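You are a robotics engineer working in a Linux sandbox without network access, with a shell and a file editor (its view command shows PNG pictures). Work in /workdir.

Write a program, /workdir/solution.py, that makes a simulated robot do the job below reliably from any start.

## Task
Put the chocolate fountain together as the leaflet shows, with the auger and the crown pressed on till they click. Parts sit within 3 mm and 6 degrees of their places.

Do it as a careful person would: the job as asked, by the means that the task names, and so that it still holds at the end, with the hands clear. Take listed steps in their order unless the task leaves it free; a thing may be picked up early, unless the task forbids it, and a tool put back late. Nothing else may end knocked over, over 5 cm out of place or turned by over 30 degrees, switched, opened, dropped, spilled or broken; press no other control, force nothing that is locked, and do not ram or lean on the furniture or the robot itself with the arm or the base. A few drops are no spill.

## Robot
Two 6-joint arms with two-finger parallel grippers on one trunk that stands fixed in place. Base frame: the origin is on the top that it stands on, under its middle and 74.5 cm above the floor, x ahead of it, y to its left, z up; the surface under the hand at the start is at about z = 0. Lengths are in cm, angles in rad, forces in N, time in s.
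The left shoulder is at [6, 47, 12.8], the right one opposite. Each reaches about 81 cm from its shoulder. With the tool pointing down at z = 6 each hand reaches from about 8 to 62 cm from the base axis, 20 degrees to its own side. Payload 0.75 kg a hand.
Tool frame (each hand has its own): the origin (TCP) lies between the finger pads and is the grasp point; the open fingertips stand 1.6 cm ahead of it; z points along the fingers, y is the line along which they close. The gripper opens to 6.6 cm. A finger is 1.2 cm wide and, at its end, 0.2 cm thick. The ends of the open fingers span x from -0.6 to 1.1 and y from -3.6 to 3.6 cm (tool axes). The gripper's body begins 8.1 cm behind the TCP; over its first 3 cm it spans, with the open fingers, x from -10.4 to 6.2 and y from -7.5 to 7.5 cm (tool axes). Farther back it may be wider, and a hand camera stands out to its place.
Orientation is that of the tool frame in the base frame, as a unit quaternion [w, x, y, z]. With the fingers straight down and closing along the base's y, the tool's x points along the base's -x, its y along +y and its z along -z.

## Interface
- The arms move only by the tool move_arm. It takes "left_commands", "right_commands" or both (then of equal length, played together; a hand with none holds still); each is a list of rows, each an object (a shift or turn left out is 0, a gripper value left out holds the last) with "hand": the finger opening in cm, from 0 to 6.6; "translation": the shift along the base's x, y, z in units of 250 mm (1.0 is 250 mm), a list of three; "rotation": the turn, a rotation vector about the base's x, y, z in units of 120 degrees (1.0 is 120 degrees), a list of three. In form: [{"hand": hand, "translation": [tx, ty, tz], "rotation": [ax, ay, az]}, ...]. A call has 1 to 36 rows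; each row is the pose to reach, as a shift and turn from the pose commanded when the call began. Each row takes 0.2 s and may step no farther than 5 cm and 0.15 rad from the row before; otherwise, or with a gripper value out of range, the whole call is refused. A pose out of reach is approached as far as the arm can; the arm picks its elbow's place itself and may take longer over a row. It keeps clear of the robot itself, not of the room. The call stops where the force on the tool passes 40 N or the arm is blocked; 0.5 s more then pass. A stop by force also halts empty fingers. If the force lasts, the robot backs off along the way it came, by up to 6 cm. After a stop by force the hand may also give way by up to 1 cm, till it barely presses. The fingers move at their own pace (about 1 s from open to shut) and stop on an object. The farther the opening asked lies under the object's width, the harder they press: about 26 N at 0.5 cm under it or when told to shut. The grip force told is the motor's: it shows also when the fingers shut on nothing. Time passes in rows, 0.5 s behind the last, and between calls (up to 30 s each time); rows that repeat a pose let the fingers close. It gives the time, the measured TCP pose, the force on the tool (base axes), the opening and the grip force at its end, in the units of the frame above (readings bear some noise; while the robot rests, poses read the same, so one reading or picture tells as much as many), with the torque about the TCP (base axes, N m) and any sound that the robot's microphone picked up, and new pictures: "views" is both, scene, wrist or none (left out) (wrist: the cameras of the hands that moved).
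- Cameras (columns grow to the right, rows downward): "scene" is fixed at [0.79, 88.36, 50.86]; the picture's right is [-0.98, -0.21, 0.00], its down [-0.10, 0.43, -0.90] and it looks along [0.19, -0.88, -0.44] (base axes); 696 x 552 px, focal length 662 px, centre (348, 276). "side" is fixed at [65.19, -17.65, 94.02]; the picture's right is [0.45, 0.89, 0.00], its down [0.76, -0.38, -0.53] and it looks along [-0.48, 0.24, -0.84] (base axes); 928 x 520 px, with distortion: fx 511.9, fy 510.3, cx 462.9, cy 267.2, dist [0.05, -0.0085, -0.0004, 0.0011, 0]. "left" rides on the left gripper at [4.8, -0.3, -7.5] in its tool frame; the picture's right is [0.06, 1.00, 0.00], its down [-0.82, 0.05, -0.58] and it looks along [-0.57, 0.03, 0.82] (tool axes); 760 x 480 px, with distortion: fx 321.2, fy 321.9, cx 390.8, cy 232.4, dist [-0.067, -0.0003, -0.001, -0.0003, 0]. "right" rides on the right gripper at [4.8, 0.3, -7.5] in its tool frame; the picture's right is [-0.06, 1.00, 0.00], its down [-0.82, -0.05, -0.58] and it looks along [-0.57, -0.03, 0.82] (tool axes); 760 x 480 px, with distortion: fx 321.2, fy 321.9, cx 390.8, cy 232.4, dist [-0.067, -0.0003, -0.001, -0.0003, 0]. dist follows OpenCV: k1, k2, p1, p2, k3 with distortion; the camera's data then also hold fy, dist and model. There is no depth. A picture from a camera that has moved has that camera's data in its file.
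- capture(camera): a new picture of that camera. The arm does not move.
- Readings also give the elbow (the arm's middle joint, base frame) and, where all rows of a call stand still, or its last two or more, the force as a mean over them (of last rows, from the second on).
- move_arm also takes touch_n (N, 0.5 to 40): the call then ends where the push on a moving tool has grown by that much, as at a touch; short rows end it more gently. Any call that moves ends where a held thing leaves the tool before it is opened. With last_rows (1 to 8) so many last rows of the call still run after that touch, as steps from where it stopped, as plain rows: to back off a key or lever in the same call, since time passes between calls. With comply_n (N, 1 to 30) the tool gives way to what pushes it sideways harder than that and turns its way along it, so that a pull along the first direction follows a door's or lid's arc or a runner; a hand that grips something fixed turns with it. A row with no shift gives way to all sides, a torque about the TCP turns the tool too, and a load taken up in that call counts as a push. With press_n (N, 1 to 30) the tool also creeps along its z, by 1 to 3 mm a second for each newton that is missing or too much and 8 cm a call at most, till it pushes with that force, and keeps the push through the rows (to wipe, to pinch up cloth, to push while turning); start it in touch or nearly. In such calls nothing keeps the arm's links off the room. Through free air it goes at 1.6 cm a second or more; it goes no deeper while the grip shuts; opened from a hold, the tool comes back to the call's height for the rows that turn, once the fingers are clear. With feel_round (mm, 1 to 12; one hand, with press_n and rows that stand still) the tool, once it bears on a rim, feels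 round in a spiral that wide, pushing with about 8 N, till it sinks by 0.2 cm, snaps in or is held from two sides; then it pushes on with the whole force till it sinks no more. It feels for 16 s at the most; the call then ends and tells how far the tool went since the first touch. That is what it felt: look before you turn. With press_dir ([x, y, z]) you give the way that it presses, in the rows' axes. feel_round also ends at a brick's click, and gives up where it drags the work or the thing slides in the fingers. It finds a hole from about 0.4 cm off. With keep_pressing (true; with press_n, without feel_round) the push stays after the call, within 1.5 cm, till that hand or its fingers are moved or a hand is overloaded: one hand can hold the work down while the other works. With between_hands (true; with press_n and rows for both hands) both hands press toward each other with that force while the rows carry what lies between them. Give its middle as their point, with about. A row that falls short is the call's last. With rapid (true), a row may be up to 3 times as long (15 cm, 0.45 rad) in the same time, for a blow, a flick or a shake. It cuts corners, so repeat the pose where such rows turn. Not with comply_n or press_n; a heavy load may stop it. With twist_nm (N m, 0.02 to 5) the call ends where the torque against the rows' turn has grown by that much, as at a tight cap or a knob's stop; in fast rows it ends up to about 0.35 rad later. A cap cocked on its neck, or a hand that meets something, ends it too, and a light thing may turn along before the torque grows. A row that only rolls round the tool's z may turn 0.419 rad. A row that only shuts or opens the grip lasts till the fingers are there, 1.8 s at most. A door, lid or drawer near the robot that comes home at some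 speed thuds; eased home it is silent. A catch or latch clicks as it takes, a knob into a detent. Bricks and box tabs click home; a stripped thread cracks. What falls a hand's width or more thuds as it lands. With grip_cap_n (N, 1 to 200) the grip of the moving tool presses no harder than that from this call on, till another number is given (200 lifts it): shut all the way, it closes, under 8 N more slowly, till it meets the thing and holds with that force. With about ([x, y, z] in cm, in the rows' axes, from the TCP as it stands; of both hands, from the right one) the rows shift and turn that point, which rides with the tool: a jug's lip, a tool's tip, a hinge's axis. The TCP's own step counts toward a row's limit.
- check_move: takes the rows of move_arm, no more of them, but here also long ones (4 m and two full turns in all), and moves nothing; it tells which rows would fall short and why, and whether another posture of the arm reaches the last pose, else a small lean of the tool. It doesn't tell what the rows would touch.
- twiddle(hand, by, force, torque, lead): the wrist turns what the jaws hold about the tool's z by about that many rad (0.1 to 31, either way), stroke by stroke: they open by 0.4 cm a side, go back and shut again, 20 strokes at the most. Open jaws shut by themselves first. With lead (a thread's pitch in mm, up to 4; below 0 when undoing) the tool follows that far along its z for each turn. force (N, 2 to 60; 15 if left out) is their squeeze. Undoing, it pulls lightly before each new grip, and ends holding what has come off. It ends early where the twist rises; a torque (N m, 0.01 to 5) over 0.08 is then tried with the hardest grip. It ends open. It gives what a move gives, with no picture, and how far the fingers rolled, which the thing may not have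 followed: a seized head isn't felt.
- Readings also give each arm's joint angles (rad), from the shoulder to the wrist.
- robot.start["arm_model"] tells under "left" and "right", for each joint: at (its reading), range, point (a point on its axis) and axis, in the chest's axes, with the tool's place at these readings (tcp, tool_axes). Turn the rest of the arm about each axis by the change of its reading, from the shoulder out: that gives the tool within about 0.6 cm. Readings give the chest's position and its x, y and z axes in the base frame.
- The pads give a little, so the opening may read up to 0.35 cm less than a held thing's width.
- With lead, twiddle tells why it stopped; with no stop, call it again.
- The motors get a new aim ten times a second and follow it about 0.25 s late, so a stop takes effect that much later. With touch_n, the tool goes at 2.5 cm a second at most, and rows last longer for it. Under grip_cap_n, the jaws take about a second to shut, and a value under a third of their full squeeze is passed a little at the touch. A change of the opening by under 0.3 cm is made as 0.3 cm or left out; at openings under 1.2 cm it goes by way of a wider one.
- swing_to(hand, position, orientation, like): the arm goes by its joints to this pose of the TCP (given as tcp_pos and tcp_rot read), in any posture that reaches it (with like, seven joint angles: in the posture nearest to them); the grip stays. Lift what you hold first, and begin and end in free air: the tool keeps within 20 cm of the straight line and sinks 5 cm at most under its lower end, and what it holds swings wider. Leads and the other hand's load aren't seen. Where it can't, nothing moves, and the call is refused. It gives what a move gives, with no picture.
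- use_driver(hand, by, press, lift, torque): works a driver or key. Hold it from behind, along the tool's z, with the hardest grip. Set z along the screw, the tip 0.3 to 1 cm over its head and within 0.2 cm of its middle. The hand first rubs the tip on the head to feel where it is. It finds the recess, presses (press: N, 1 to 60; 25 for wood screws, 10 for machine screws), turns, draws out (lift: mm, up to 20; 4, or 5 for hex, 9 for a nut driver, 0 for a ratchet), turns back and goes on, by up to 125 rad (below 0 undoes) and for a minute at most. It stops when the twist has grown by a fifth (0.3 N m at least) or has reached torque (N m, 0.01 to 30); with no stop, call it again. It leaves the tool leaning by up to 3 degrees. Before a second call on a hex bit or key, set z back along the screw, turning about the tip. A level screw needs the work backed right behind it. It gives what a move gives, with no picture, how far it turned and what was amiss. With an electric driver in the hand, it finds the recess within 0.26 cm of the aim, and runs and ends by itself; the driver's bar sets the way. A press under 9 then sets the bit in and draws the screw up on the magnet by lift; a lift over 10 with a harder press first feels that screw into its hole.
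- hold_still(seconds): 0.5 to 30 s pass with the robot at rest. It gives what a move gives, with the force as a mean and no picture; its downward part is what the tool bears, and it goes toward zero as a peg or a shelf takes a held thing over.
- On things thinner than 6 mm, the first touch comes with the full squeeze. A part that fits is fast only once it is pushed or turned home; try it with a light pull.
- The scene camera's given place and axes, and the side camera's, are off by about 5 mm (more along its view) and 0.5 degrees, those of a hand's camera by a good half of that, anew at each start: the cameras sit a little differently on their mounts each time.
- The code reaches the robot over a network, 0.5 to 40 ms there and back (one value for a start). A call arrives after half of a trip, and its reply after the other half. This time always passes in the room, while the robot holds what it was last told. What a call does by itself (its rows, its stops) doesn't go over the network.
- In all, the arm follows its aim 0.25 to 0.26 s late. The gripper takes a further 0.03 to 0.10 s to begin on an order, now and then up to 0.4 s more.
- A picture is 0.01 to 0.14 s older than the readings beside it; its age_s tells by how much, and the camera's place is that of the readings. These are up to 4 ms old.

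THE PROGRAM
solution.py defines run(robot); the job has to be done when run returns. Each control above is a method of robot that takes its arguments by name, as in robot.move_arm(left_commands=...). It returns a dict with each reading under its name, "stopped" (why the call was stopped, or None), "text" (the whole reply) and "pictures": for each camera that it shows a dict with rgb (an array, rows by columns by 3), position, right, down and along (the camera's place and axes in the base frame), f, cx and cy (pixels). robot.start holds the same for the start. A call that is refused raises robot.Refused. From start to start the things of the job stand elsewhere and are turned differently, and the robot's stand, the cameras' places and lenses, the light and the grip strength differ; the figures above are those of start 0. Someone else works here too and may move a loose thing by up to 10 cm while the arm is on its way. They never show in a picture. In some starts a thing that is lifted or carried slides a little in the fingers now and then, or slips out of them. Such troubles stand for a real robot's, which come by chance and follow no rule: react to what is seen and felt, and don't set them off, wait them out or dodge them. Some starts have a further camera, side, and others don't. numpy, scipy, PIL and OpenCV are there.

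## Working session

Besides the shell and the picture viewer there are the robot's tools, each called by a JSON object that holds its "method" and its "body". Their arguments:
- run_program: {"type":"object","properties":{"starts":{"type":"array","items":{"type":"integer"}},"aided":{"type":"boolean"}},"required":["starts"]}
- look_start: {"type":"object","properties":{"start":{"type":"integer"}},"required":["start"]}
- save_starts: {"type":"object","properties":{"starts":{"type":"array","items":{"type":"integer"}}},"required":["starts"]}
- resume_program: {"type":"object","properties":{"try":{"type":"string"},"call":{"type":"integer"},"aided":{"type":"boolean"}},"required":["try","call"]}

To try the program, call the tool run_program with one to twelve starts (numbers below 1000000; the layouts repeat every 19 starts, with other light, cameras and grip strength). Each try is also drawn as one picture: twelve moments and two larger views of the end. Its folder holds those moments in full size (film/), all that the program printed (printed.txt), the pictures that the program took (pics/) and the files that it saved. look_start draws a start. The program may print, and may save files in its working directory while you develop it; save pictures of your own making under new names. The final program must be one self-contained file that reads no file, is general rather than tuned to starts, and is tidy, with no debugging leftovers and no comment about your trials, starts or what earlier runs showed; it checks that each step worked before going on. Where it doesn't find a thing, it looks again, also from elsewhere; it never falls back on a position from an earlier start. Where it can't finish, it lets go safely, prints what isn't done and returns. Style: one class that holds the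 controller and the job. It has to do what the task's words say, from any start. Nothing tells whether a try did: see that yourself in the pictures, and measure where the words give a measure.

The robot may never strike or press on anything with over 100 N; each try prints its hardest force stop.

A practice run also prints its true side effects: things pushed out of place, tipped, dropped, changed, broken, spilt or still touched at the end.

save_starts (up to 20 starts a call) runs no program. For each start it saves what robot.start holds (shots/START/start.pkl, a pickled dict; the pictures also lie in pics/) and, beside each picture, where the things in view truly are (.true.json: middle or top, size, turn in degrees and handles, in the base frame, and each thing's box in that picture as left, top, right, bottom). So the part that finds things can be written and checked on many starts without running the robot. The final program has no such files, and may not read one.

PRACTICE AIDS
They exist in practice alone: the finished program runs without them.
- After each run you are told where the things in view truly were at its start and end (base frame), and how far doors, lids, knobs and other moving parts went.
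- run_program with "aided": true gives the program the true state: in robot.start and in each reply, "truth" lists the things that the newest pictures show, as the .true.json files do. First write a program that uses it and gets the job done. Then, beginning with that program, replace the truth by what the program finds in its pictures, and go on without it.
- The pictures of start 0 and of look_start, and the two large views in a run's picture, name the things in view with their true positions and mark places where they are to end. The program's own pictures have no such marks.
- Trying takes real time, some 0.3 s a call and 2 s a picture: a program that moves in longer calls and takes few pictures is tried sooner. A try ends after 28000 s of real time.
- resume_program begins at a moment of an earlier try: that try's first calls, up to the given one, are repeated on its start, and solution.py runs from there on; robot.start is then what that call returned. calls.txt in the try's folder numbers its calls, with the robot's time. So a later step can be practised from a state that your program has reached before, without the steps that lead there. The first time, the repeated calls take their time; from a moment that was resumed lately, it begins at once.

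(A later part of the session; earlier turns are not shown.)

{"method": "run_program", "body": {"starts": [302,303,304,305,306,307,308,309,310,311,312,313]}}

```text
start 302: the program ran to its end; ended at 551 s after 347 calls; force stops 0; side effects: none; picture: runs/025_start302/film.png
truly, at the start (base frame, cm): chocolate fountain base middle [20.9, -1.9, 3.8], turned 127.0 degrees; fountain bowl middle [28.8, 24.6, 2.1], turned -88.0 degrees; fountain tower middle [13.5, 29.3, 7.0], turned -124.0 degrees; large tier middle [34.0, -23.5, 1.7], turned 85.0 degrees; middle tier middle [20.2, -31.0, 1.7], turned -90.0 degrees; small tier middle [19.5, -19.5, 1.7], turned -90.0 degrees; auger middle [16.6, 15.2, 8.0], turned -88.0 degrees; fountain crown middle [36.1, -34.3, 1.8], turned -168.0 degrees; leaflet middle [52.5, -2.0, 13.3], turned -90.0 degrees; parts tray middle [27.0, -25.5, 0.8], turned -90.0 degrees; parts tray middle [24.9, 22.5, 0.8], turned -88.0 degrees
truly, at the end (base frame, cm): chocolate fountain base middle [20.9, -1.9, 3.8], turned 127.0 degrees; fountain bowl middle [20.9, -1.8, 7.9], turned -121.0 degrees; fountain tower middle [20.8, -1.9, 13.1], turned -99.0 degrees; large tier middle [20.8, -1.9, 10.3], turned -139.0 degrees; middle tier middle [20.8, -1.9, 13.5], turned -92.0 degrees; small tier middle [20.9, -1.9, 16.5], turned -100.0 degrees; auger middle [20.9, -1.9, 13.8], turned -100.0 degrees; fountain crown middle [20.8, -1.9, 20.3], turned -135.0 degrees; parts tray middle [27.0, -25.5, 0.8], turned -90.0 degrees; parts tray middle [24.9, 22.5, 0.8], turned -88.0 degrees; leaflet middle [52.5, -2.0, 13.3], turned -90.0 degrees
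The fountain is put together.

start 303: the program ran to its end; ended at 558 s after 330 calls; force stops 0; side effects: none; picture: runs/025_start303/film.png
truly, at the start (base frame, cm): chocolate fountain base middle [24.2, 3.1, 3.8], turned 166.0 degrees; fountain bowl middle [28.5, 30.2, 2.1], turned 92.0 degrees; fountain tower middle [8.8, 26.9, 6.6], turned 8.0 degrees; large tier middle [30.3, -17.8, 1.7], turned -78.0 degrees; middle tier middle [19.9, -30.3, 1.7], turned -78.0 degrees; small tier middle [16.8, -19.2, 1.7], turned -78.0 degrees; auger middle [18.5, 19.5, 8.0], turned -90.0 degrees; fountain crown middle [33.2, -29.0, 1.8], turned -78.0 degrees; leaflet middle [52.5, 3.0, 13.3], turned -90.0 degrees; parts tray middle [27.0, 26.5, 0.8], turned -90.0 degrees; parts tray middle [25.4, -23.5, 0.8], turned -78.0 degrees
truly, at the end (base frame, cm): chocolate fountain base middle [24.2, 3.1, 3.8], turned 166.0 degrees; fountain bowl middle [24.2, 3.0, 7.9], turned 71.0 degrees; fountain tower middle [24.1, 3.1, 13.1], turned 0.0 degrees; large tier middle [24.1, 3.1, 10.3], turned -15.0 degrees; middle tier middle [24.2, 3.1, 13.5], turned -34.0 degrees; small tier middle [24.1, 3.1, 16.5], turned -85.0 degrees; auger middle [24.2, 3.1, 13.8], turned -82.0 degrees; fountain crown middle [24.1, 3.1, 20.3], turned -52.0 degrees; parts tray middle [27.0, 26.5, 0.8], turned -90.0 degrees; parts tray middle [25.4, -23.5, 0.8], turned -78.0 degrees; leaflet middle [52.5, 3.0, 13.3], turned -90.0 degrees
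The fountain is put together.

start 304: the program ran to its end; ended at 615 s after 358 calls; force stops 0; side effects: none; picture: runs/025_start304/film.png
truly, at the start (base frame, cm): chocolate fountain base middle [33.7, 2.5, 3.8], turned -9.0 degrees; fountain bowl middle [32.4, 31.4, 2.1], turned -13.0 degrees; fountain tower middle [13.1, 28.5, 6.6], turned 48.0 degrees; large tier middle [38.4, -15.9, 1.7], turned -92.0 degrees; middle tier middle [25.3, -25.5, 1.7], turned -92.0 degrees; small tier middle [25.0, -14.0, 1.7], turned -92.0 degrees; auger middle [23.5, 19.5, 8.0], turned -90.0 degrees; fountain crown middle [39.5, -27.8, 1.8], turned 17.0 degrees; parts tray middle [32.0, 26.5, 0.8], turned -90.0 degrees; parts tray middle [32.3, -20.2, 0.8], turned -92.0 degrees; leaflet middle [57.5, 3.0, 13.3], turned -90.0 degrees
truly, at the end (base frame, cm): chocolate fountain base middle [33.7, 2.5, 3.8], turned -9.0 degrees; fountain bowl middle [33.6, 2.5, 7.9], turned -29.0 degrees; fountain tower middle [33.6, 2.5, 13.1], turned 23.0 degrees; large tier middle [33.7, 2.5, 10.3], turned -56.0 degrees; middle tier middle [33.7, 2.6, 13.5], turned -68.0 degrees; small tier middle [33.7, 2.6, 16.5], turned -108.0 degrees; auger middle [33.7, 2.5, 13.8], turned -95.0 degrees; fountain crown middle [33.6, 2.5, 20.3], turned 65.0 degrees; parts tray middle [32.0, 26.5, 0.8], turned -90.0 degrees; parts tray middle [32.3, -20.2, 0.8], turned -92.0 degrees
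Setback: the large tier has moved
The fountain is put together.

start 305: the program ran to its end; ended at 657 s after 396 calls; force stops 0; side effects: none; picture: runs/025_start305/film.png
truly, at the start (base frame, cm): chocolate fountain base middle [25.6, -7.1, 3.8], turned 28.0 degrees; fountain bowl middle [35.0, 19.9, 2.1], turned -91.0 degrees; fountain tower middle [22.7, 26.4, 7.0], turned -57.0 degrees; large tier middle [38.0, -26.0, 1.7], turned -90.0 degrees; middle tier middle [25.2, -36.0, 1.7], turned -90.0 degrees; small tier middle [24.5, -24.5, 1.7], turned -90.0 degrees; auger middle [22.3, 11.2, 8.0], turned -91.0 degrees; fountain crown middle [42.6, -37.2, 1.8], turned -132.0 degrees; parts tray middle [30.9, 18.0, 0.8], turned -91.0 degrees; parts tray middle [32.0, -30.5, 0.8], turned -90.0 degrees; leaflet middle [60.8, -13.0, 13.3], turned -90.0 degrees
truly, at the end (base frame, cm): chocolate fountain base middle [25.6, -7.1, 3.8], turned 28.0 degrees; fountain bowl middle [25.6, -7.1, 7.9], turned -107.0 degrees; fountain tower middle [25.7, -7.1, 13.1], turned -85.0 degrees; large tier middle [25.7, -7.1, 10.3], turned -76.0 degrees; middle tier middle [25.7, -7.1, 13.5], turned -34.0 degrees; small tier middle [25.7, -7.1, 16.5], turned -66.0 degrees; auger middle [25.6, -7.1, 13.8], turned -99.0 degrees; fountain crown middle [25.7, -7.1, 20.3], turned -72.0 degrees; parts tray middle [32.0, -30.5, 0.8], turned -90.0 degrees; parts tray middle [30.9, 18.0, 0.8], turned -91.0 degrees; leaflet middle [60.8, -13.0, 13.3], turned -90.0 degrees
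Setback: the middle tier is not seen where it should be
The fountain is put together.

start 306: the program ran to its end; ended at 531 s after 334 calls; force stops 0; side effects: none; picture: runs/025_start306/film.png
truly, at the start (base frame, cm): chocolate fountain base middle [23.4, 2.8, 3.8], turned 27.0 degrees; fountain bowl middle [37.5, 27.6, 2.1], turned 176.0 degrees; fountain tower middle [21.9, 35.3, 7.0], turned 176.0 degrees; large tier middle [38.0, -16.0, 1.7], turned -90.0 degrees; middle tier middle [25.2, -26.0, 1.7], turned -90.0 degrees; small tier middle [26.4, -13.4, 1.7], turned 95.0 degrees; auger middle [23.5, 19.5, 8.0], turned -90.0 degrees; fountain crown middle [39.9, -30.0, 1.8], turned -71.0 degrees; parts tray middle [32.0, 26.5, 0.8], turned -90.0 degrees; parts tray middle [32.0, -20.5, 0.8], turned -90.0 degrees; leaflet middle [57.8, 4.5, 13.3], turned -90.0 degrees
truly, at the end (base frame, cm): chocolate fountain base middle [23.4, 2.8, 3.8], turned 27.0 degrees; fountain bowl middle [23.4, 2.7, 7.9], turned 119.0 degrees; fountain tower middle [23.3, 2.8, 13.1], turned 94.0 degrees; large tier middle [23.3, 2.8, 10.3], turned -75.0 degrees; middle tier middle [23.3, 2.8, 13.5], turned -82.0 degrees; small tier middle [23.3, 2.8, 16.5], turned 96.0 degrees; auger middle [23.4, 2.8, 13.8], turned -106.0 degrees; fountain crown middle [23.3, 2.8, 20.3], turned -38.0 degrees; parts tray middle [32.0, 26.5, 0.8], turned -90.0 degrees; parts tray middle [32.0, -20.5, 0.8], turned -90.0 degrees
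The fountain is put together.

start 307: the program ran to its end; ended at 696 s after 398 calls; force stops 0; side effects: none; picture: runs/025_start307/film.png
truly, at the start (base frame, cm): chocolate fountain base middle [33.3, 2.7, 3.8], turned 103.0 degrees; fountain bowl middle [35.7, 29.3, 2.1], turned -93.0 degrees; fountain tower middle [16.8, 38.1, 6.6], turned -109.0 degrees; large tier middle [38.2, -15.7, 1.7], turned -92.0 degrees; middle tier middle [25.1, -25.3, 1.7], turned -92.0 degrees; small tier middle [26.5, -14.1, 1.7], turned 0.0 degrees; auger middle [22.8, 21.0, 8.0], turned -93.0 degrees; fountain crown middle [42.4, -26.4, 1.8], turned 99.0 degrees; parts tray middle [31.6, 27.5, 0.8], turned -93.0 degrees; parts tray middle [32.0, -20.0, 0.8], turned -92.0 degrees; leaflet middle [57.5, 3.0, 13.3], turned -90.0 degrees
truly, at the end (base frame, cm): chocolate fountain base middle [33.3, 2.7, 3.8], turned 103.0 degrees; fountain bowl middle [33.2, 2.8, 7.9], turned -133.0 degrees; fountain tower middle [33.3, 2.8, 13.1], turned -67.0 degrees; large tier middle [33.4, 2.8, 10.3], turned -90.0 degrees; middle tier middle [33.4, 2.8, 13.5], turned -91.0 degrees; small tier middle [33.3, 2.8, 16.5], turned 24.0 degrees; auger middle [33.3, 2.7, 13.8], turned -93.0 degrees; fountain crown middle [33.3, 2.8, 20.3], turned 112.0 degrees; parts tray middle [31.6, 27.5, 0.8], turned -93.0 degrees; parts tray middle [31.4, -19.8, 0.8], turned -92.0 degrees
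Setback: the right arm was stopped: stopped in row 10 (right hand): the held thing left the tool; the commanded pose is now the measured one
The fountain is put together.

start 308: the program ran to its end; ended at 537 s after 325 calls; force stops 0; side effects: none; picture: runs/025_start308/film.png
truly, at the start (base frame, cm): chocolate fountain base middle [33.8, -6.8, 3.8], turned 99.0 degrees; fountain bowl middle [36.3, 17.9, 2.1], turned -91.0 degrees; fountain tower middle [11.8, 24.7, 6.6], turned -96.0 degrees; large tier middle [37.1, -27.6, 1.7], turned -85.0 degrees; middle tier middle [25.2, -38.6, 1.7], turned -85.0 degrees; small tier middle [23.6, -27.2, 1.7], turned -85.0 degrees; auger middle [23.7, 9.2, 8.0], turned -91.0 degrees; fountain crown middle [38.6, -39.0, 1.8], turned -85.0 degrees; parts tray middle [32.3, 16.0, 0.8], turned -91.0 degrees; parts tray middle [31.5, -32.6, 0.8], turned -85.0 degrees; leaflet middle [58.9, -15.3, 13.3], turned -89.0 degrees
truly, at the end (base frame, cm): chocolate fountain base middle [33.8, -6.8, 3.8], turned 99.0 degrees; fountain bowl middle [33.9, -6.8, 7.9], turned -107.0 degrees; fountain tower middle [33.9, -6.8, 13.1], turned -64.0 degrees; large tier middle [34.0, -6.7, 10.3], turned -79.0 degrees; middle tier middle [33.9, -6.7, 13.5], turned -31.0 degrees; small tier middle [33.9, -6.8, 16.5], turned -94.0 degrees; auger middle [33.8, -6.8, 13.8], turned -91.0 degrees; fountain crown middle [33.9, -6.8, 20.3], turned -60.0 degrees; parts tray middle [31.5, -32.6, 0.8], turned -85.0 degrees; parts tray middle [32.3, 16.0, 0.8], turned -91.0 degrees; leaflet middle [58.9, -15.3, 13.3], turned -89.0 degrees
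The fountain is put together.

start 309: the program ran to its end; ended at 580 s after 345 calls; force stops 0; side effects: none; picture: runs/025_start309/film.png
truly, at the start (base frame, cm): chocolate fountain base middle [33.8, 4.5, 3.8], turned 86.0 degrees; fountain bowl middle [36.0, 28.5, 2.1], turned -90.0 degrees; fountain tower middle [12.4, 30.0, 6.6], turned 60.0 degrees; large tier middle [37.5, -13.4, 1.7], turned -88.0 degrees; middle tier middle [25.1, -24.0, 1.7], turned -88.0 degrees; small tier middle [23.9, -12.5, 1.7], turned -88.0 degrees; auger middle [23.5, 19.5, 8.0], turned -90.0 degrees; fountain crown middle [34.4, -27.4, 1.8], turned -1.0 degrees; parts tray middle [31.7, -18.2, 0.8], turned -88.0 degrees; parts tray middle [32.0, 26.5, 0.8], turned -90.0 degrees; leaflet middle [57.5, 3.0, 13.3], turned -90.0 degrees
truly, at the end (base frame, cm): chocolate fountain base middle [33.8, 4.5, 3.8], turned 86.0 degrees; fountain bowl middle [33.8, 4.5, 7.9], turned -106.0 degrees; fountain tower middle [33.8, 4.5, 13.1], turned 36.0 degrees; large tier middle [33.8, 4.4, 10.3], turned -57.0 degrees; middle tier middle [33.8, 4.5, 13.5], turned -88.0 degrees; small tier middle [33.9, 4.5, 16.5], turned -72.0 degrees; auger middle [33.8, 4.5, 13.8], turned -86.0 degrees; fountain crown middle [33.8, 4.5, 20.3], turned 14.0 degrees; parts tray middle [32.0, 26.5, 0.8], turned -90.0 degrees; parts tray middle [31.7, -18.2, 0.8], turned -88.0 degrees
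The fountain is put together.

start 310: the program ran to its end; ended at 674 s after 394 calls; force stops 0; side effects: none; picture: runs/025_start310/film.png
truly, at the start (base frame, cm): chocolate fountain base middle [24.0, -6.4, 3.8], turned 81.0 degrees; fountain bowl middle [36.5, 21.6, 2.1], turned -91.0 degrees; fountain tower middle [13.4, 22.5, 6.6], turned -82.0 degrees; large tier middle [38.1, -27.6, 1.7], turned -95.0 degrees; middle tier middle [24.6, -36.6, 1.7], turned -95.0 degrees; small tier middle [24.8, -25.1, 1.7], turned -95.0 degrees; auger middle [23.8, 12.9, 8.0], turned -91.0 degrees; fountain crown middle [40.8, -38.9, 1.8], turned 146.0 degrees; parts tray middle [32.4, 19.7, 0.8], turned -91.0 degrees; parts tray middle [31.8, -31.6, 0.8], turned -95.0 degrees; leaflet middle [61.4, -15.1, 13.3], turned -91.0 degrees
truly, at the end (base frame, cm): chocolate fountain base middle [24.0, -6.4, 3.8], turned 81.0 degrees; fountain bowl middle [24.1, -6.4, 7.9], turned -146.0 degrees; fountain tower middle [24.0, -6.3, 13.1], turned -91.0 degrees; large tier middle [24.1, -6.3, 10.3], turned -79.0 degrees; middle tier middle [24.1, -6.3, 13.5], turned -77.0 degrees; small tier middle [24.1, -6.3, 16.5], turned -92.0 degrees; auger middle [24.0, -6.4, 13.8], turned -102.0 degrees; fountain crown middle [24.0, -6.3, 20.3], turned -179.0 degrees; parts tray middle [31.8, -31.6, 0.8], turned -95.0 degrees; parts tray middle [32.3, 19.6, 0.8], turned -91.0 degrees; leaflet middle [61.4, -15.1, 13.3], turned -91.0 degrees
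Setback: the right arm was stopped: stopped in row 5 (right hand): the held thing left the tool; the commanded pose is now the measured one
The fountain is put together.

start 311: the program ran to its end; ended at 617 s after 351 calls; force stops 0; side effects: none; picture: runs/025_start311/film.png
truly, at the start (base frame, cm): chocolate fountain base middle [33.2, -2.3, 3.8], turned 76.0 degrees; fountain bowl middle [36.0, 23.5, 2.1], turned -90.0 degrees; fountain tower middle [7.7, 24.2, 6.6], turned 85.0 degrees; large tier middle [36.9, -20.9, 1.7], turned -87.0 degrees; middle tier middle [24.6, -31.5, 1.7], turned -87.0 degrees; small tier middle [23.4, -20.0, 1.7], turned -87.0 degrees; auger middle [23.5, 14.5, 8.0], turned -90.0 degrees; fountain crown middle [37.9, -32.4, 1.8], turned -87.0 degrees; parts tray middle [32.0, 21.5, 0.8], turned -90.0 degrees; parts tray middle [31.1, -25.7, 0.8], turned -87.0 degrees; leaflet middle [60.9, -10.0, 13.3], turned -85.0 degrees
truly, at the end (base frame, cm): chocolate fountain base middle [33.2, -2.3, 3.8], turned 76.0 degrees; fountain bowl middle [33.2, -2.3, 7.9], turned -98.0 degrees; fountain tower middle [33.2, -2.3, 13.1], turned 101.0 degrees; large tier middle [33.1, -2.3, 10.3], turned -63.0 degrees; middle tier middle [33.2, -2.3, 13.5], turned -80.0 degrees; small tier middle [33.2, -2.2, 16.5], turned -104.0 degrees; auger middle [33.2, -2.3, 13.8], turned -78.0 degrees; fountain crown middle [33.2, -2.3, 20.3], turned -71.0 degrees; parts tray middle [31.1, -25.7, 0.8], turned -87.0 degrees; parts tray middle [32.0, 21.5, 0.8], turned -90.0 degrees; leaflet middle [60.9, -10.0, 13.3], turned -85.0 degrees
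Setback: the large tier has moved
The fountain is put together.

start 312: the program ran to its end; ended at 670 s after 381 calls; force stops 0; side effects: none; picture: runs/025_start312/film.png
truly, at the start (base frame, cm): chocolate fountain base middle [27.2, -7.9, 3.8], turned -86.0 degrees; fountain bowl middle [35.1, 16.5, 2.1], turned -90.0 degrees; fountain tower middle [21.8, 24.2, 7.0], turned -177.0 degrees; large tier middle [36.8, -26.2, 1.7], turned -88.0 degrees; middle tier middle [24.4, -36.6, 1.7], turned -88.0 degrees; small tier middle [23.3, -25.2, 1.7], turned -88.0 degrees; auger middle [22.6, 7.6, 8.0], turned -90.0 degrees; fountain crown middle [41.6, -37.8, 1.8], turned 41.0 degrees; parts tray middle [31.1, 14.6, 0.8], turned -90.0 degrees; parts tray middle [31.0, -30.9, 0.8], turned -88.0 degrees; leaflet middle [57.7, -16.2, 13.3], turned -92.0 degrees
truly, at the end (base frame, cm): chocolate fountain base middle [27.2, -7.9, 3.8], turned -86.0 degrees; fountain bowl middle [27.2, -7.9, 7.9], turned -114.0 degrees; fountain tower middle [27.3, -7.8, 13.1], turned 176.0 degrees; large tier middle [27.3, -7.8, 10.3], turned -80.0 degrees; middle tier middle [27.3, -7.8, 13.5], turned -72.0 degrees; small tier middle [27.3, -7.9, 16.5], turned -73.0 degrees; auger middle [27.2, -7.9, 13.8], turned -92.0 degrees; fountain crown middle [27.3, -7.8, 20.3], turned 106.0 degrees; parts tray middle [31.0, -30.9, 0.8], turned -88.0 degrees; parts tray middle [31.1, 14.6, 0.8], turned -90.0 degrees; leaflet middle [57.7, -16.2, 13.3], turned -92.0 degrees
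Setback: the small tier is not seen where it should be
The fountain is put together.

start 313: the program ran to its end; ended at 556 s after 344 calls; force stops 0; side effects: none; picture: runs/025_start313/film.png
truly, at the start (base frame, cm): chocolate fountain base middle [32.4, 8.6, 3.8], turned 18.0 degrees; fountain bowl middle [35.8, 36.3, 2.1], turned 108.0 degrees; fountain tower middle [21.6, 41.2, 7.0], turned -78.0 degrees; large tier middle [38.0, -11.0, 1.7], turned -90.0 degrees; middle tier middle [25.2, -21.0, 1.7], turned -90.0 degrees; small tier middle [22.6, -9.4, 1.7], turned 22.0 degrees; auger middle [23.5, 24.5, 8.0], turned -90.0 degrees; fountain crown middle [40.6, -24.0, 1.8], turned 87.0 degrees; parts tray middle [32.0, 31.5, 0.8], turned -90.0 degrees; parts tray middle [32.0, -15.5, 0.8], turned -90.0 degrees; leaflet middle [57.3, 8.2, 13.3], turned -90.0 degrees
truly, at the end (base frame, cm): chocolate fountain base middle [32.4, 8.6, 3.8], turned 18.0 degrees; fountain bowl middle [32.5, 8.5, 7.9], turned 76.0 degrees; fountain tower middle [32.5, 8.6, 13.1], turned -61.0 degrees; large tier middle [32.6, 8.7, 10.3], turned -83.0 degrees; middle tier middle [32.6, 8.6, 13.5], turned -66.0 degrees; small tier middle [32.5, 8.7, 16.5], turned 1.0 degrees; auger middle [32.4, 8.6, 13.8], turned -92.0 degrees; fountain crown middle [32.5, 8.6, 20.3], turned 104.0 degrees; parts tray middle [32.0, 31.5, 0.8], turned -90.0 degrees; parts tray middle [32.0, -15.5, 0.8], turned -90.0 degrees; leaflet middle [57.3, 8.2, 13.3], turned -90.0 degrees
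The fountain is put together.
```

```bash
cd /workdir/runs; ls 025_start307 025_start307/film; grep -ci "click\|snap" 025_start3*/calls.txt; grep -i -m3 "click\|snap\|left the tool" 025_start307/calls.txt | cut -c1-250; tail -3 025_start307/calls.txt | cut -c1-200
```

```text
025_start307:
calls.txt
film
film.png
pics
printed.txt
solution.py

025_start307/film:
00_0s.png
01_34s.png
02_63s.png
03_120s.png
04_151s.png
05_194s.png
06_234s.png
07_295s.png
08_382s.png
09_478s.png
10_590s.png
11_696s.png
025_start302/calls.txt:0
025_start303/calls.txt:0
025_start304/calls.txt:0
025_start305/calls.txt:0
025_start306/calls.txt:0
025_start307/calls.txt:0
025_start308/calls.txt:0
025_start309/calls.txt:0
025_start310/calls.txt:0
025_start311/calls.txt:0
025_start312/calls.txt:0
025_start313/calls.txt:0
396 687.5 s move_arm
397 695.2 s move_arm
398 695.9 s swing_to
```

{"method": "run_program", "body": {"starts": [314,315,316,317,318,319,320]}}

```text
start 314: the program ran to its end; ended at 568 s after 354 calls; force stops 0; side effects: none; picture: runs/026_start314/film.png
truly, at the start (base frame, cm): chocolate fountain base middle [26.2, 4.4, 3.8], turned -89.0 degrees; fountain bowl middle [31.0, 28.5, 2.1], turned -90.0 degrees; fountain tower middle [4.0, 30.4, 6.6], turned -50.0 degrees; large tier middle [32.7, -15.4, 1.7], turned -6.0 degrees; middle tier middle [20.2, -26.0, 1.7], turned -91.0 degrees; small tier middle [19.7, -14.5, 1.7], turned -91.0 degrees; auger middle [18.5, 19.5, 8.0], turned -90.0 degrees; fountain crown middle [33.1, -30.0, 1.8], turned -178.0 degrees; parts tray middle [27.0, 26.5, 0.8], turned -90.0 degrees; parts tray middle [27.1, -20.6, 0.8], turned -91.0 degrees; leaflet middle [52.5, 3.0, 13.3], turned -90.0 degrees
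truly, at the end (base frame, cm): chocolate fountain base middle [26.2, 4.4, 3.8], turned -89.0 degrees; fountain bowl middle [26.1, 4.4, 7.9], turned -114.0 degrees; fountain tower middle [26.1, 4.4, 13.1], turned -58.0 degrees; large tier middle [26.1, 4.5, 10.3], turned -38.0 degrees; middle tier middle [26.1, 4.5, 13.5], turned -66.0 degrees; small tier middle [26.2, 4.4, 16.5], turned -107.0 degrees; auger middle [26.2, 4.4, 13.8], turned -98.0 degrees; fountain crown middle [26.1, 4.4, 20.3], turned -129.0 degrees; parts tray middle [27.0, 26.5, 0.8], turned -90.0 degrees; parts tray middle [27.1, -20.6, 0.8], turned -91.0 degrees
The fountain is put together.

start 315: the program ran to its end; ended at 549 s after 337 calls; force stops 0; side effects: none; picture: runs/026_start315/film.png
truly, at the start (base frame, cm): chocolate fountain base middle [26.8, 4.4, 3.8], turned -102.0 degrees; fountain bowl middle [36.0, 28.5, 2.1], turned -90.0 degrees; fountain tower middle [10.2, 25.7, 6.6], turned -151.0 degrees; large tier middle [35.7, -14.3, 1.7], turned -79.0 degrees; middle tier middle [25.1, -26.6, 1.7], turned -79.0 degrees; small tier middle [22.4, -14.0, 1.7], turned -34.0 degrees; auger middle [23.5, 19.5, 8.0], turned -90.0 degrees; fountain crown middle [38.4, -28.2, 1.8], turned -169.0 degrees; parts tray middle [30.7, -19.9, 0.8], turned -79.0 degrees; leaflet middle [57.5, 3.0, 13.3], turned -90.0 degrees; parts tray middle [32.0, 26.5, 0.8], turned -90.0 degrees
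truly, at the end (base frame, cm): chocolate fountain base middle [26.8, 4.4, 3.8], turned -102.0 degrees; fountain bowl middle [26.9, 4.4, 7.9], turned -129.0 degrees; fountain tower middle [26.9, 4.4, 13.1], turned -161.0 degrees; large tier middle [26.9, 4.5, 10.3], turned -48.0 degrees; middle tier middle [26.8, 4.5, 13.5], turned -71.0 degrees; small tier middle [26.9, 4.5, 16.5], turned -43.0 degrees; auger middle [26.8, 4.4, 13.8], turned -94.0 degrees; fountain crown middle [26.9, 4.4, 20.3], turned -115.0 degrees; parts tray middle [32.0, 26.5, 0.8], turned -90.0 degrees; parts tray middle [30.7, -19.9, 0.8], turned -79.0 degrees
The fountain is put together.

start 316: the program ran to its end; ended at 682 s after 391 calls; force stops 0; side effects: none; picture: runs/026_start316/film.png
truly, at the start (base frame, cm): chocolate fountain base middle [26.3, 2.5, 3.8], turned -6.0 degrees; fountain bowl middle [36.0, 28.5, 2.1], turned -90.0 degrees; fountain tower middle [9.1, 29.4, 6.6], turned 127.0 degrees; large tier middle [37.5, -14.5, 1.7], turned -89.0 degrees; middle tier middle [24.8, -24.6, 1.7], turned -89.0 degrees; small tier middle [22.0, -13.6, 1.7], turned -100.0 degrees; auger middle [23.5, 19.5, 8.0], turned -90.0 degrees; fountain crown middle [37.0, -27.4, 1.8], turned -72.0 degrees; parts tray middle [32.0, 26.5, 0.8], turned -90.0 degrees; parts tray middle [31.5, -19.0, 0.8], turned -89.0 degrees; leaflet middle [57.2, 1.3, 13.3], turned -92.0 degrees
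truly, at the end (base frame, cm): chocolate fountain base middle [26.3, 2.5, 3.8], turned -6.0 degrees; fountain bowl middle [26.3, 2.6, 7.9], turned -137.0 degrees; fountain tower middle [26.3, 2.6, 13.1], turned 88.0 degrees; large tier middle [26.3, 2.6, 10.3], turned -66.0 degrees; middle tier middle [26.3, 2.6, 13.5], turned -63.0 degrees; small tier middle [26.3, 2.6, 16.5], turned -77.0 degrees; auger middle [26.3, 2.5, 13.8], turned -106.0 degrees; fountain crown middle [26.3, 2.6, 20.3], turned -56.0 degrees; parts tray middle [32.0, 26.5, 0.8], turned -90.0 degrees; parts tray middle [31.5, -19.0, 0.8], turned -89.0 degrees
Setback: the right arm was stopped: stopped in row 7 (right hand): the held thing left the tool; the commanded pose is now the measured one
The fountain is put together.

start 317: the program ran to its end; ended at 571 s after 339 calls; force stops 0; side effects: none; picture: runs/026_start317/film.png
truly, at the start (base frame, cm): chocolate fountain base middle [25.8, 1.3, 3.8], turned -91.0 degrees; fountain bowl middle [33.8, 33.3, 2.1], turned -79.0 degrees; fountain tower middle [21.6, 30.6, 7.0], turned 104.0 degrees; large tier middle [38.0, -16.0, 1.7], turned -90.0 degrees; middle tier middle [25.2, -26.0, 1.7], turned -90.0 degrees; small tier middle [24.5, -14.5, 1.7], turned -90.0 degrees; auger middle [23.2, 22.1, 8.0], turned -79.0 degrees; fountain crown middle [36.3, -30.2, 1.8], turned 102.0 degrees; parts tray middle [32.0, -20.5, 0.8], turned -90.0 degrees; leaflet middle [57.5, 3.0, 13.3], turned -90.0 degrees; parts tray middle [30.3, 30.5, 0.8], turned -79.0 degrees
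truly, at the end (base frame, cm): chocolate fountain base middle [25.8, 1.3, 3.8], turned -91.0 degrees; fountain bowl middle [25.9, 1.3, 7.9], turned -95.0 degrees; fountain tower middle [25.9, 1.3, 13.1], turned 71.0 degrees; large tier middle [25.8, 1.3, 10.3], turned -57.0 degrees; middle tier middle [25.9, 1.4, 13.5], turned -59.0 degrees; small tier middle [25.8, 1.3, 16.5], turned -66.0 degrees; auger middle [25.8, 1.3, 13.8], turned -89.0 degrees; fountain crown middle [25.9, 1.3, 20.3], turned 126.0 degrees; parts tray middle [30.3, 30.6, 0.8], turned -79.0 degrees; parts tray middle [32.0, -20.6, 0.8], turned -90.0 degrees
The fountain is put together.

start 318: the program ran to its end; ended at 655 s after 382 calls; force stops 0; side effects: none; picture: runs/026_start318/film.png
truly, at the start (base frame, cm): chocolate fountain base middle [31.1, 3.1, 3.8], turned -143.0 degrees; fountain bowl middle [34.8, 29.1, 2.1], turned -92.0 degrees; fountain tower middle [19.9, 37.1, 7.0], turned 113.0 degrees; large tier middle [38.2, -16.2, 1.7], turned -89.0 degrees; middle tier middle [25.6, -26.5, 1.7], turned -89.0 degrees; small tier middle [24.6, -15.0, 1.7], turned -89.0 degrees; auger middle [22.0, 20.5, 8.0], turned -92.0 degrees; fountain crown middle [41.6, -28.8, 1.8], turned -110.0 degrees; parts tray middle [30.7, 27.2, 0.8], turned -92.0 degrees; parts tray middle [32.3, -20.9, 0.8], turned -89.0 degrees; leaflet middle [57.5, 1.7, 13.3], turned -90.0 degrees
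truly, at the end (base frame, cm): chocolate fountain base middle [31.1, 3.1, 3.8], turned -143.0 degrees; fountain bowl middle [31.0, 3.1, 7.9], turned -117.0 degrees; fountain tower middle [31.1, 3.1, 13.1], turned 128.0 degrees; large tier middle [31.0, 3.1, 10.3], turned -88.0 degrees; middle tier middle [31.1, 3.1, 13.5], turned -82.0 degrees; small tier middle [31.0, 3.1, 16.5], turned -78.0 degrees; auger middle [31.1, 3.1, 13.8], turned -95.0 degrees; fountain crown middle [31.1, 3.1, 20.3], turned -86.0 degrees; parts tray middle [30.7, 27.2, 0.8], turned -92.0 degrees; parts tray middle [32.3, -20.9, 0.8], turned -89.0 degrees
Setback: the large tier has moved
The fountain is put together.

start 319: the program ran to its end; ended at 571 s after 340 calls; force stops 0; side effects: none; picture: runs/026_start319/film.png
truly, at the start (base frame, cm): chocolate fountain base middle [34.7, -6.8, 3.8], turned 8.0 degrees; fountain bowl middle [36.2, 21.4, 2.1], turned -91.0 degrees; fountain tower middle [17.0, 31.7, 6.6], turned 70.0 degrees; large tier middle [37.2, -24.2, 1.7], turned -87.0 degrees; middle tier middle [25.4, -33.7, 1.7], turned -174.0 degrees; small tier middle [23.7, -23.4, 1.7], turned -87.0 degrees; auger middle [23.5, 12.7, 8.0], turned -91.0 degrees; fountain crown middle [42.2, -37.1, 1.8], turned -119.0 degrees; parts tray middle [32.2, 19.5, 0.8], turned -91.0 degrees; parts tray middle [31.5, -29.0, 0.8], turned -87.0 degrees; leaflet middle [58.5, -14.2, 13.3], turned -87.0 degrees
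truly, at the end (base frame, cm): chocolate fountain base middle [34.7, -6.8, 3.8], turned 8.0 degrees; fountain bowl middle [34.7, -6.9, 7.9], turned -92.0 degrees; fountain tower middle [34.6, -6.8, 13.1], turned 103.0 degrees; large tier middle [34.7, -6.9, 10.3], turned -78.0 degrees; middle tier middle [34.7, -6.8, 13.5], turned -143.0 degrees; small tier middle [34.7, -6.9, 16.5], turned -94.0 degrees; auger middle [34.7, -6.8, 13.8], turned -95.0 degrees; fountain crown middle [34.6, -6.8, 20.3], turned -62.0 degrees; parts tray middle [31.6, -29.0, 0.8], turned -86.0 degrees; parts tray middle [32.2, 19.5, 0.8], turned -92.0 degrees; leaflet middle [58.5, -14.2, 13.3], turned -87.0 degrees
The fountain is put together.

start 320: the program ran to its end; ended at 534 s after 334 calls; force stops 0; side effects: none; picture: runs/026_start320/film.png
truly, at the start (base frame, cm): chocolate fountain base middle [34.3, 4.0, 3.8], turned -13.0 degrees; fountain bowl middle [36.0, 28.5, 2.1], turned -90.0 degrees; fountain tower middle [10.6, 34.1, 6.6], turned -77.0 degrees; large tier middle [36.8, -16.1, 1.7], turned -86.0 degrees; middle tier middle [24.8, -27.0, 1.7], turned -86.0 degrees; small tier middle [21.2, -15.6, 1.7], turned -89.0 degrees; auger middle [23.5, 19.5, 8.0], turned -90.0 degrees; fountain crown middle [38.5, -30.1, 1.8], turned -25.0 degrees; parts tray middle [32.0, 26.5, 0.8], turned -90.0 degrees; parts tray middle [31.1, -21.0, 0.8], turned -86.0 degrees; leaflet middle [57.5, 3.0, 13.3], turned -90.0 degrees
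truly, at the end (base frame, cm): chocolate fountain base middle [34.3, 4.0, 3.8], turned -13.0 degrees; fountain bowl middle [34.4, 4.0, 7.9], turned -106.0 degrees; fountain tower middle [34.4, 4.0, 13.1], turned -123.0 degrees; large tier middle [34.4, 4.1, 10.3], turned -86.0 degrees; middle tier middle [34.4, 4.1, 13.5], turned -86.0 degrees; small tier middle [34.4, 4.1, 16.5], turned -105.0 degrees; auger middle [34.3, 4.0, 13.8], turned -69.0 degrees; fountain crown middle [34.4, 4.0, 20.3], turned 25.0 degrees; parts tray middle [32.0, 26.5, 0.8], turned -90.0 degrees; parts tray middle [31.1, -21.0, 0.8], turned -85.0 degrees
The fountain is put together.
```

```bash
cd /workdir; python3 - <<'E'
import glob,cv2,numpy as np
ims=[]
for d in sorted(glob.glob('runs/02[56]_start3*')):
    im=cv2.imread(sorted(glob.glob(d+'/film/*.png'))[-1]); im=cv2.resize(im,(320,254),interpolation=cv2.INTER_AREA)
    cv2.putText(im,d[-3:],(4,18),0,.6,(0,255,255),2); ims.append(im)
ims+=[ims[0]*0]*(-len(ims)%5)
cv2.imwrite('v/ends.png',np.vstack([np.hstack(ims[i:i+5]) for i in range(0,len(ims),5)]))
E
for s in 025_start305 025_start312 025_start307 025_start310 026_start316; do echo $s $(grep swing_to runs/$s/calls.txt | cut -d' ' -f1 | tr '\n' ' '); done; ls runs/025_start305/pics | head -5; ls runs/025_start305/pics | wc -l; cmp solution.py runs/026_start320/solution.py && echo "same file as tested"
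```

```text
025_start305 5 8 236 239 393 396
025_start312 5 8 259 262 378 381
025_start307 5 8 185 189 394 398
025_start310 5 8 224 229 390 394
026_start316 5 8 269 273 387 391
000_left.json
000_left.png
000_right.json
000_right.png
000_scene.json
346
same file as tested
```

View /workdir/v/ends.png

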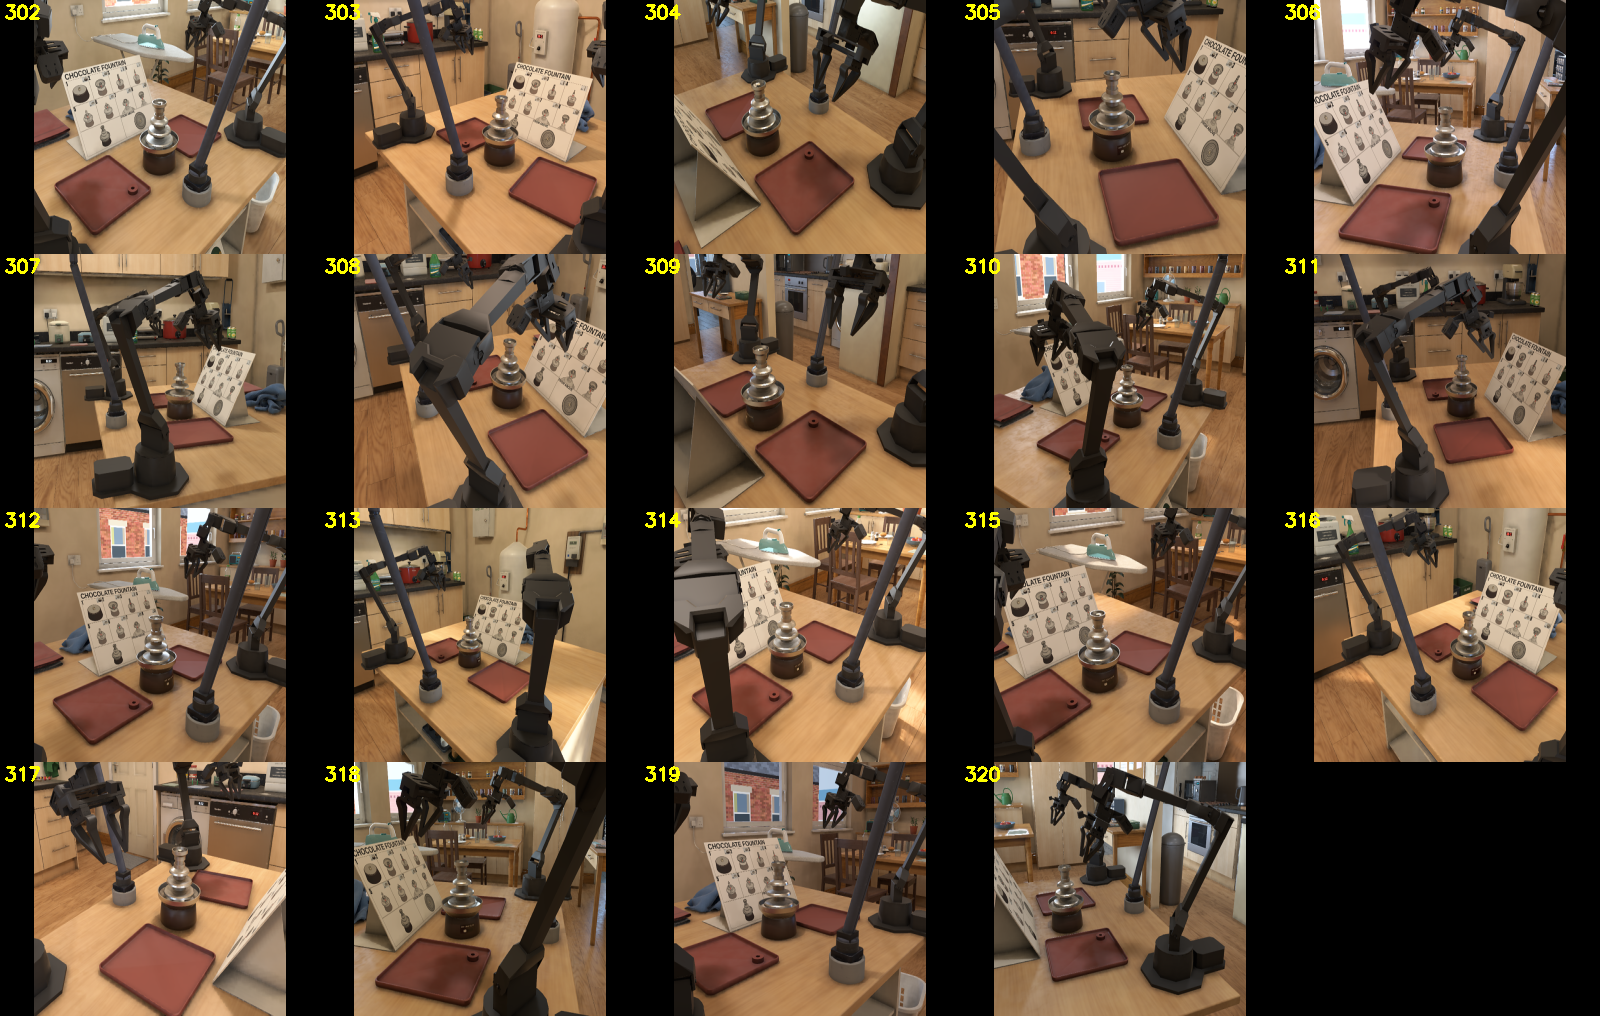

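```bash
cd /workdir; sed -n 224,236p runs/025_start305/calls.txt | tr '\n' ';'; echo; sed -n 247,259p runs/025_start312/calls.txt | tr '\n' ';'; echo; python3 - <<'E'
import glob,cv2,numpy as np,os
rows=[]
for d,n in (('025_start305',236),('025_start312',259)):
    L=[l.split() for l in open(f'runs/{d}/calls.txt')]; k=sum(1 for l in L if l[0].isdigit() and int(l[0])<n and l[-1]=='capture')
    P=[p for p in sorted(glob.glob(f'runs/{d}/pics/*.png')) if not os.path.basename(p).startswith('000')]
    print(k,len(P),P[k-1]); row=[]
    for p in (P[7],P[k-1],P[k+8]):
        im=cv2.resize(cv2.imread(p),(506,320),interpolation=cv2.INTER_AREA); cv2.putText(im,d[-3:]+' '+os.path.basename(p),(4,18),0,.6,(0,255,255),2); row.append(im)
    rows.append(np.hstack(row))
cv2.imwrite('v/a.png',np.vstack(rows))
E
grep -n "print(\|open(\|^class \|^import\|^from" solution.py
```

```text
224 370.5 s capture;225 379.1 s move_arm;226 386.8 s move_arm;227 387.8 s move_arm;228 387.8 s capture;229 390.3 s move_arm;230 391.2 s move_arm;231 391.2 s capture;232 391.4 s capture;233 392.6 s move_arm;234 400.0 s move_arm;235 406.9 s move_arm;236 407.6 s swing_to;
247 409.8 s capture;248 418.3 s move_arm;249 426.0 s move_arm;250 427.5 s move_arm;251 427.6 s capture;252 430.1 s move_arm;253 431.0 s move_arm;254 431.1 s capture;255 431.3 s capture;256 432.4 s move_arm;257 439.6 s move_arm;258 446.7 s move_arm;259 447.4 s swing_to;
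101 169 runs/025_start305/pics/263_right.png
111 161 runs/025_start312/pics/287_right.png
8:import re
9:from collections import namedtuple
10:from copy import deepcopy
11:from functools import lru_cache
12:from types import SimpleNamespace
14:import cv2
15:import numpy as np
16:from scipy.spatial.transform import Rotation
462:class FountainJob:
1160:            print(f'Setback: {setback}')
1174:        print('Not done: ' + ', '.join(self.todo) if self.todo else 'The fountain is put together.')
```

View /workdir/v/a.png

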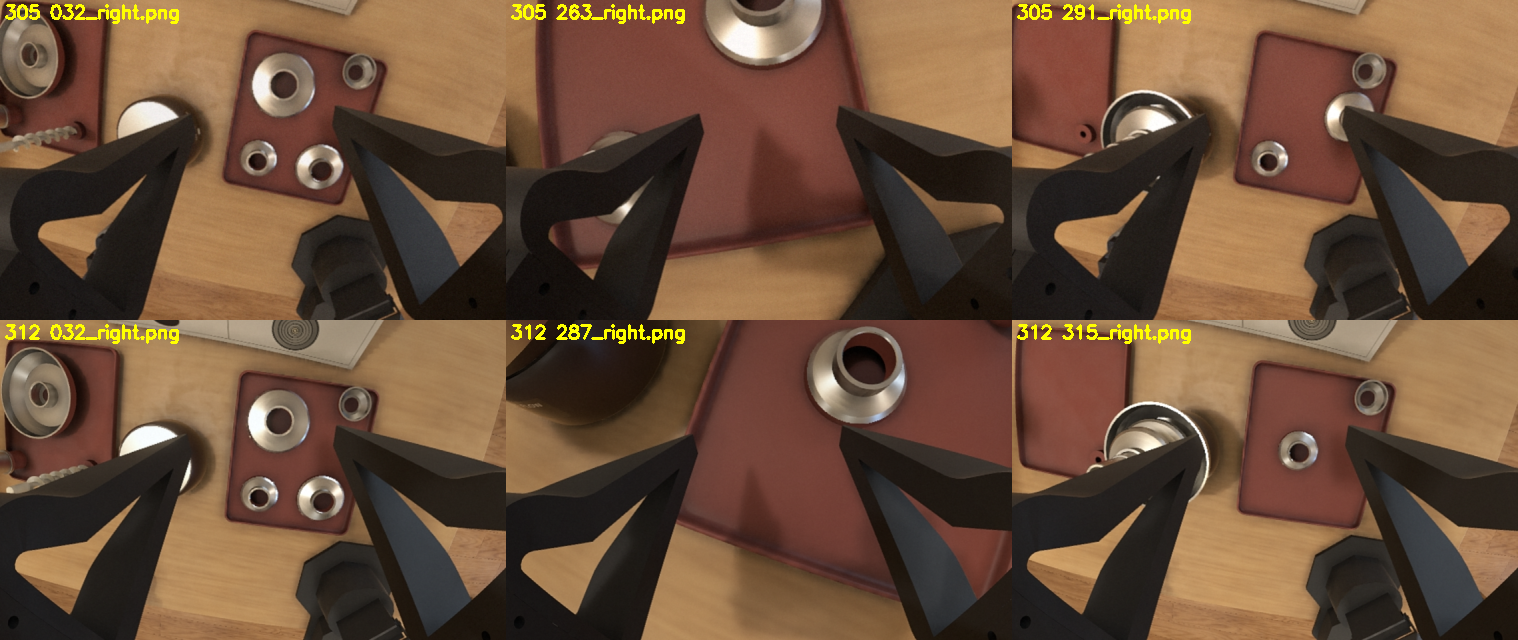

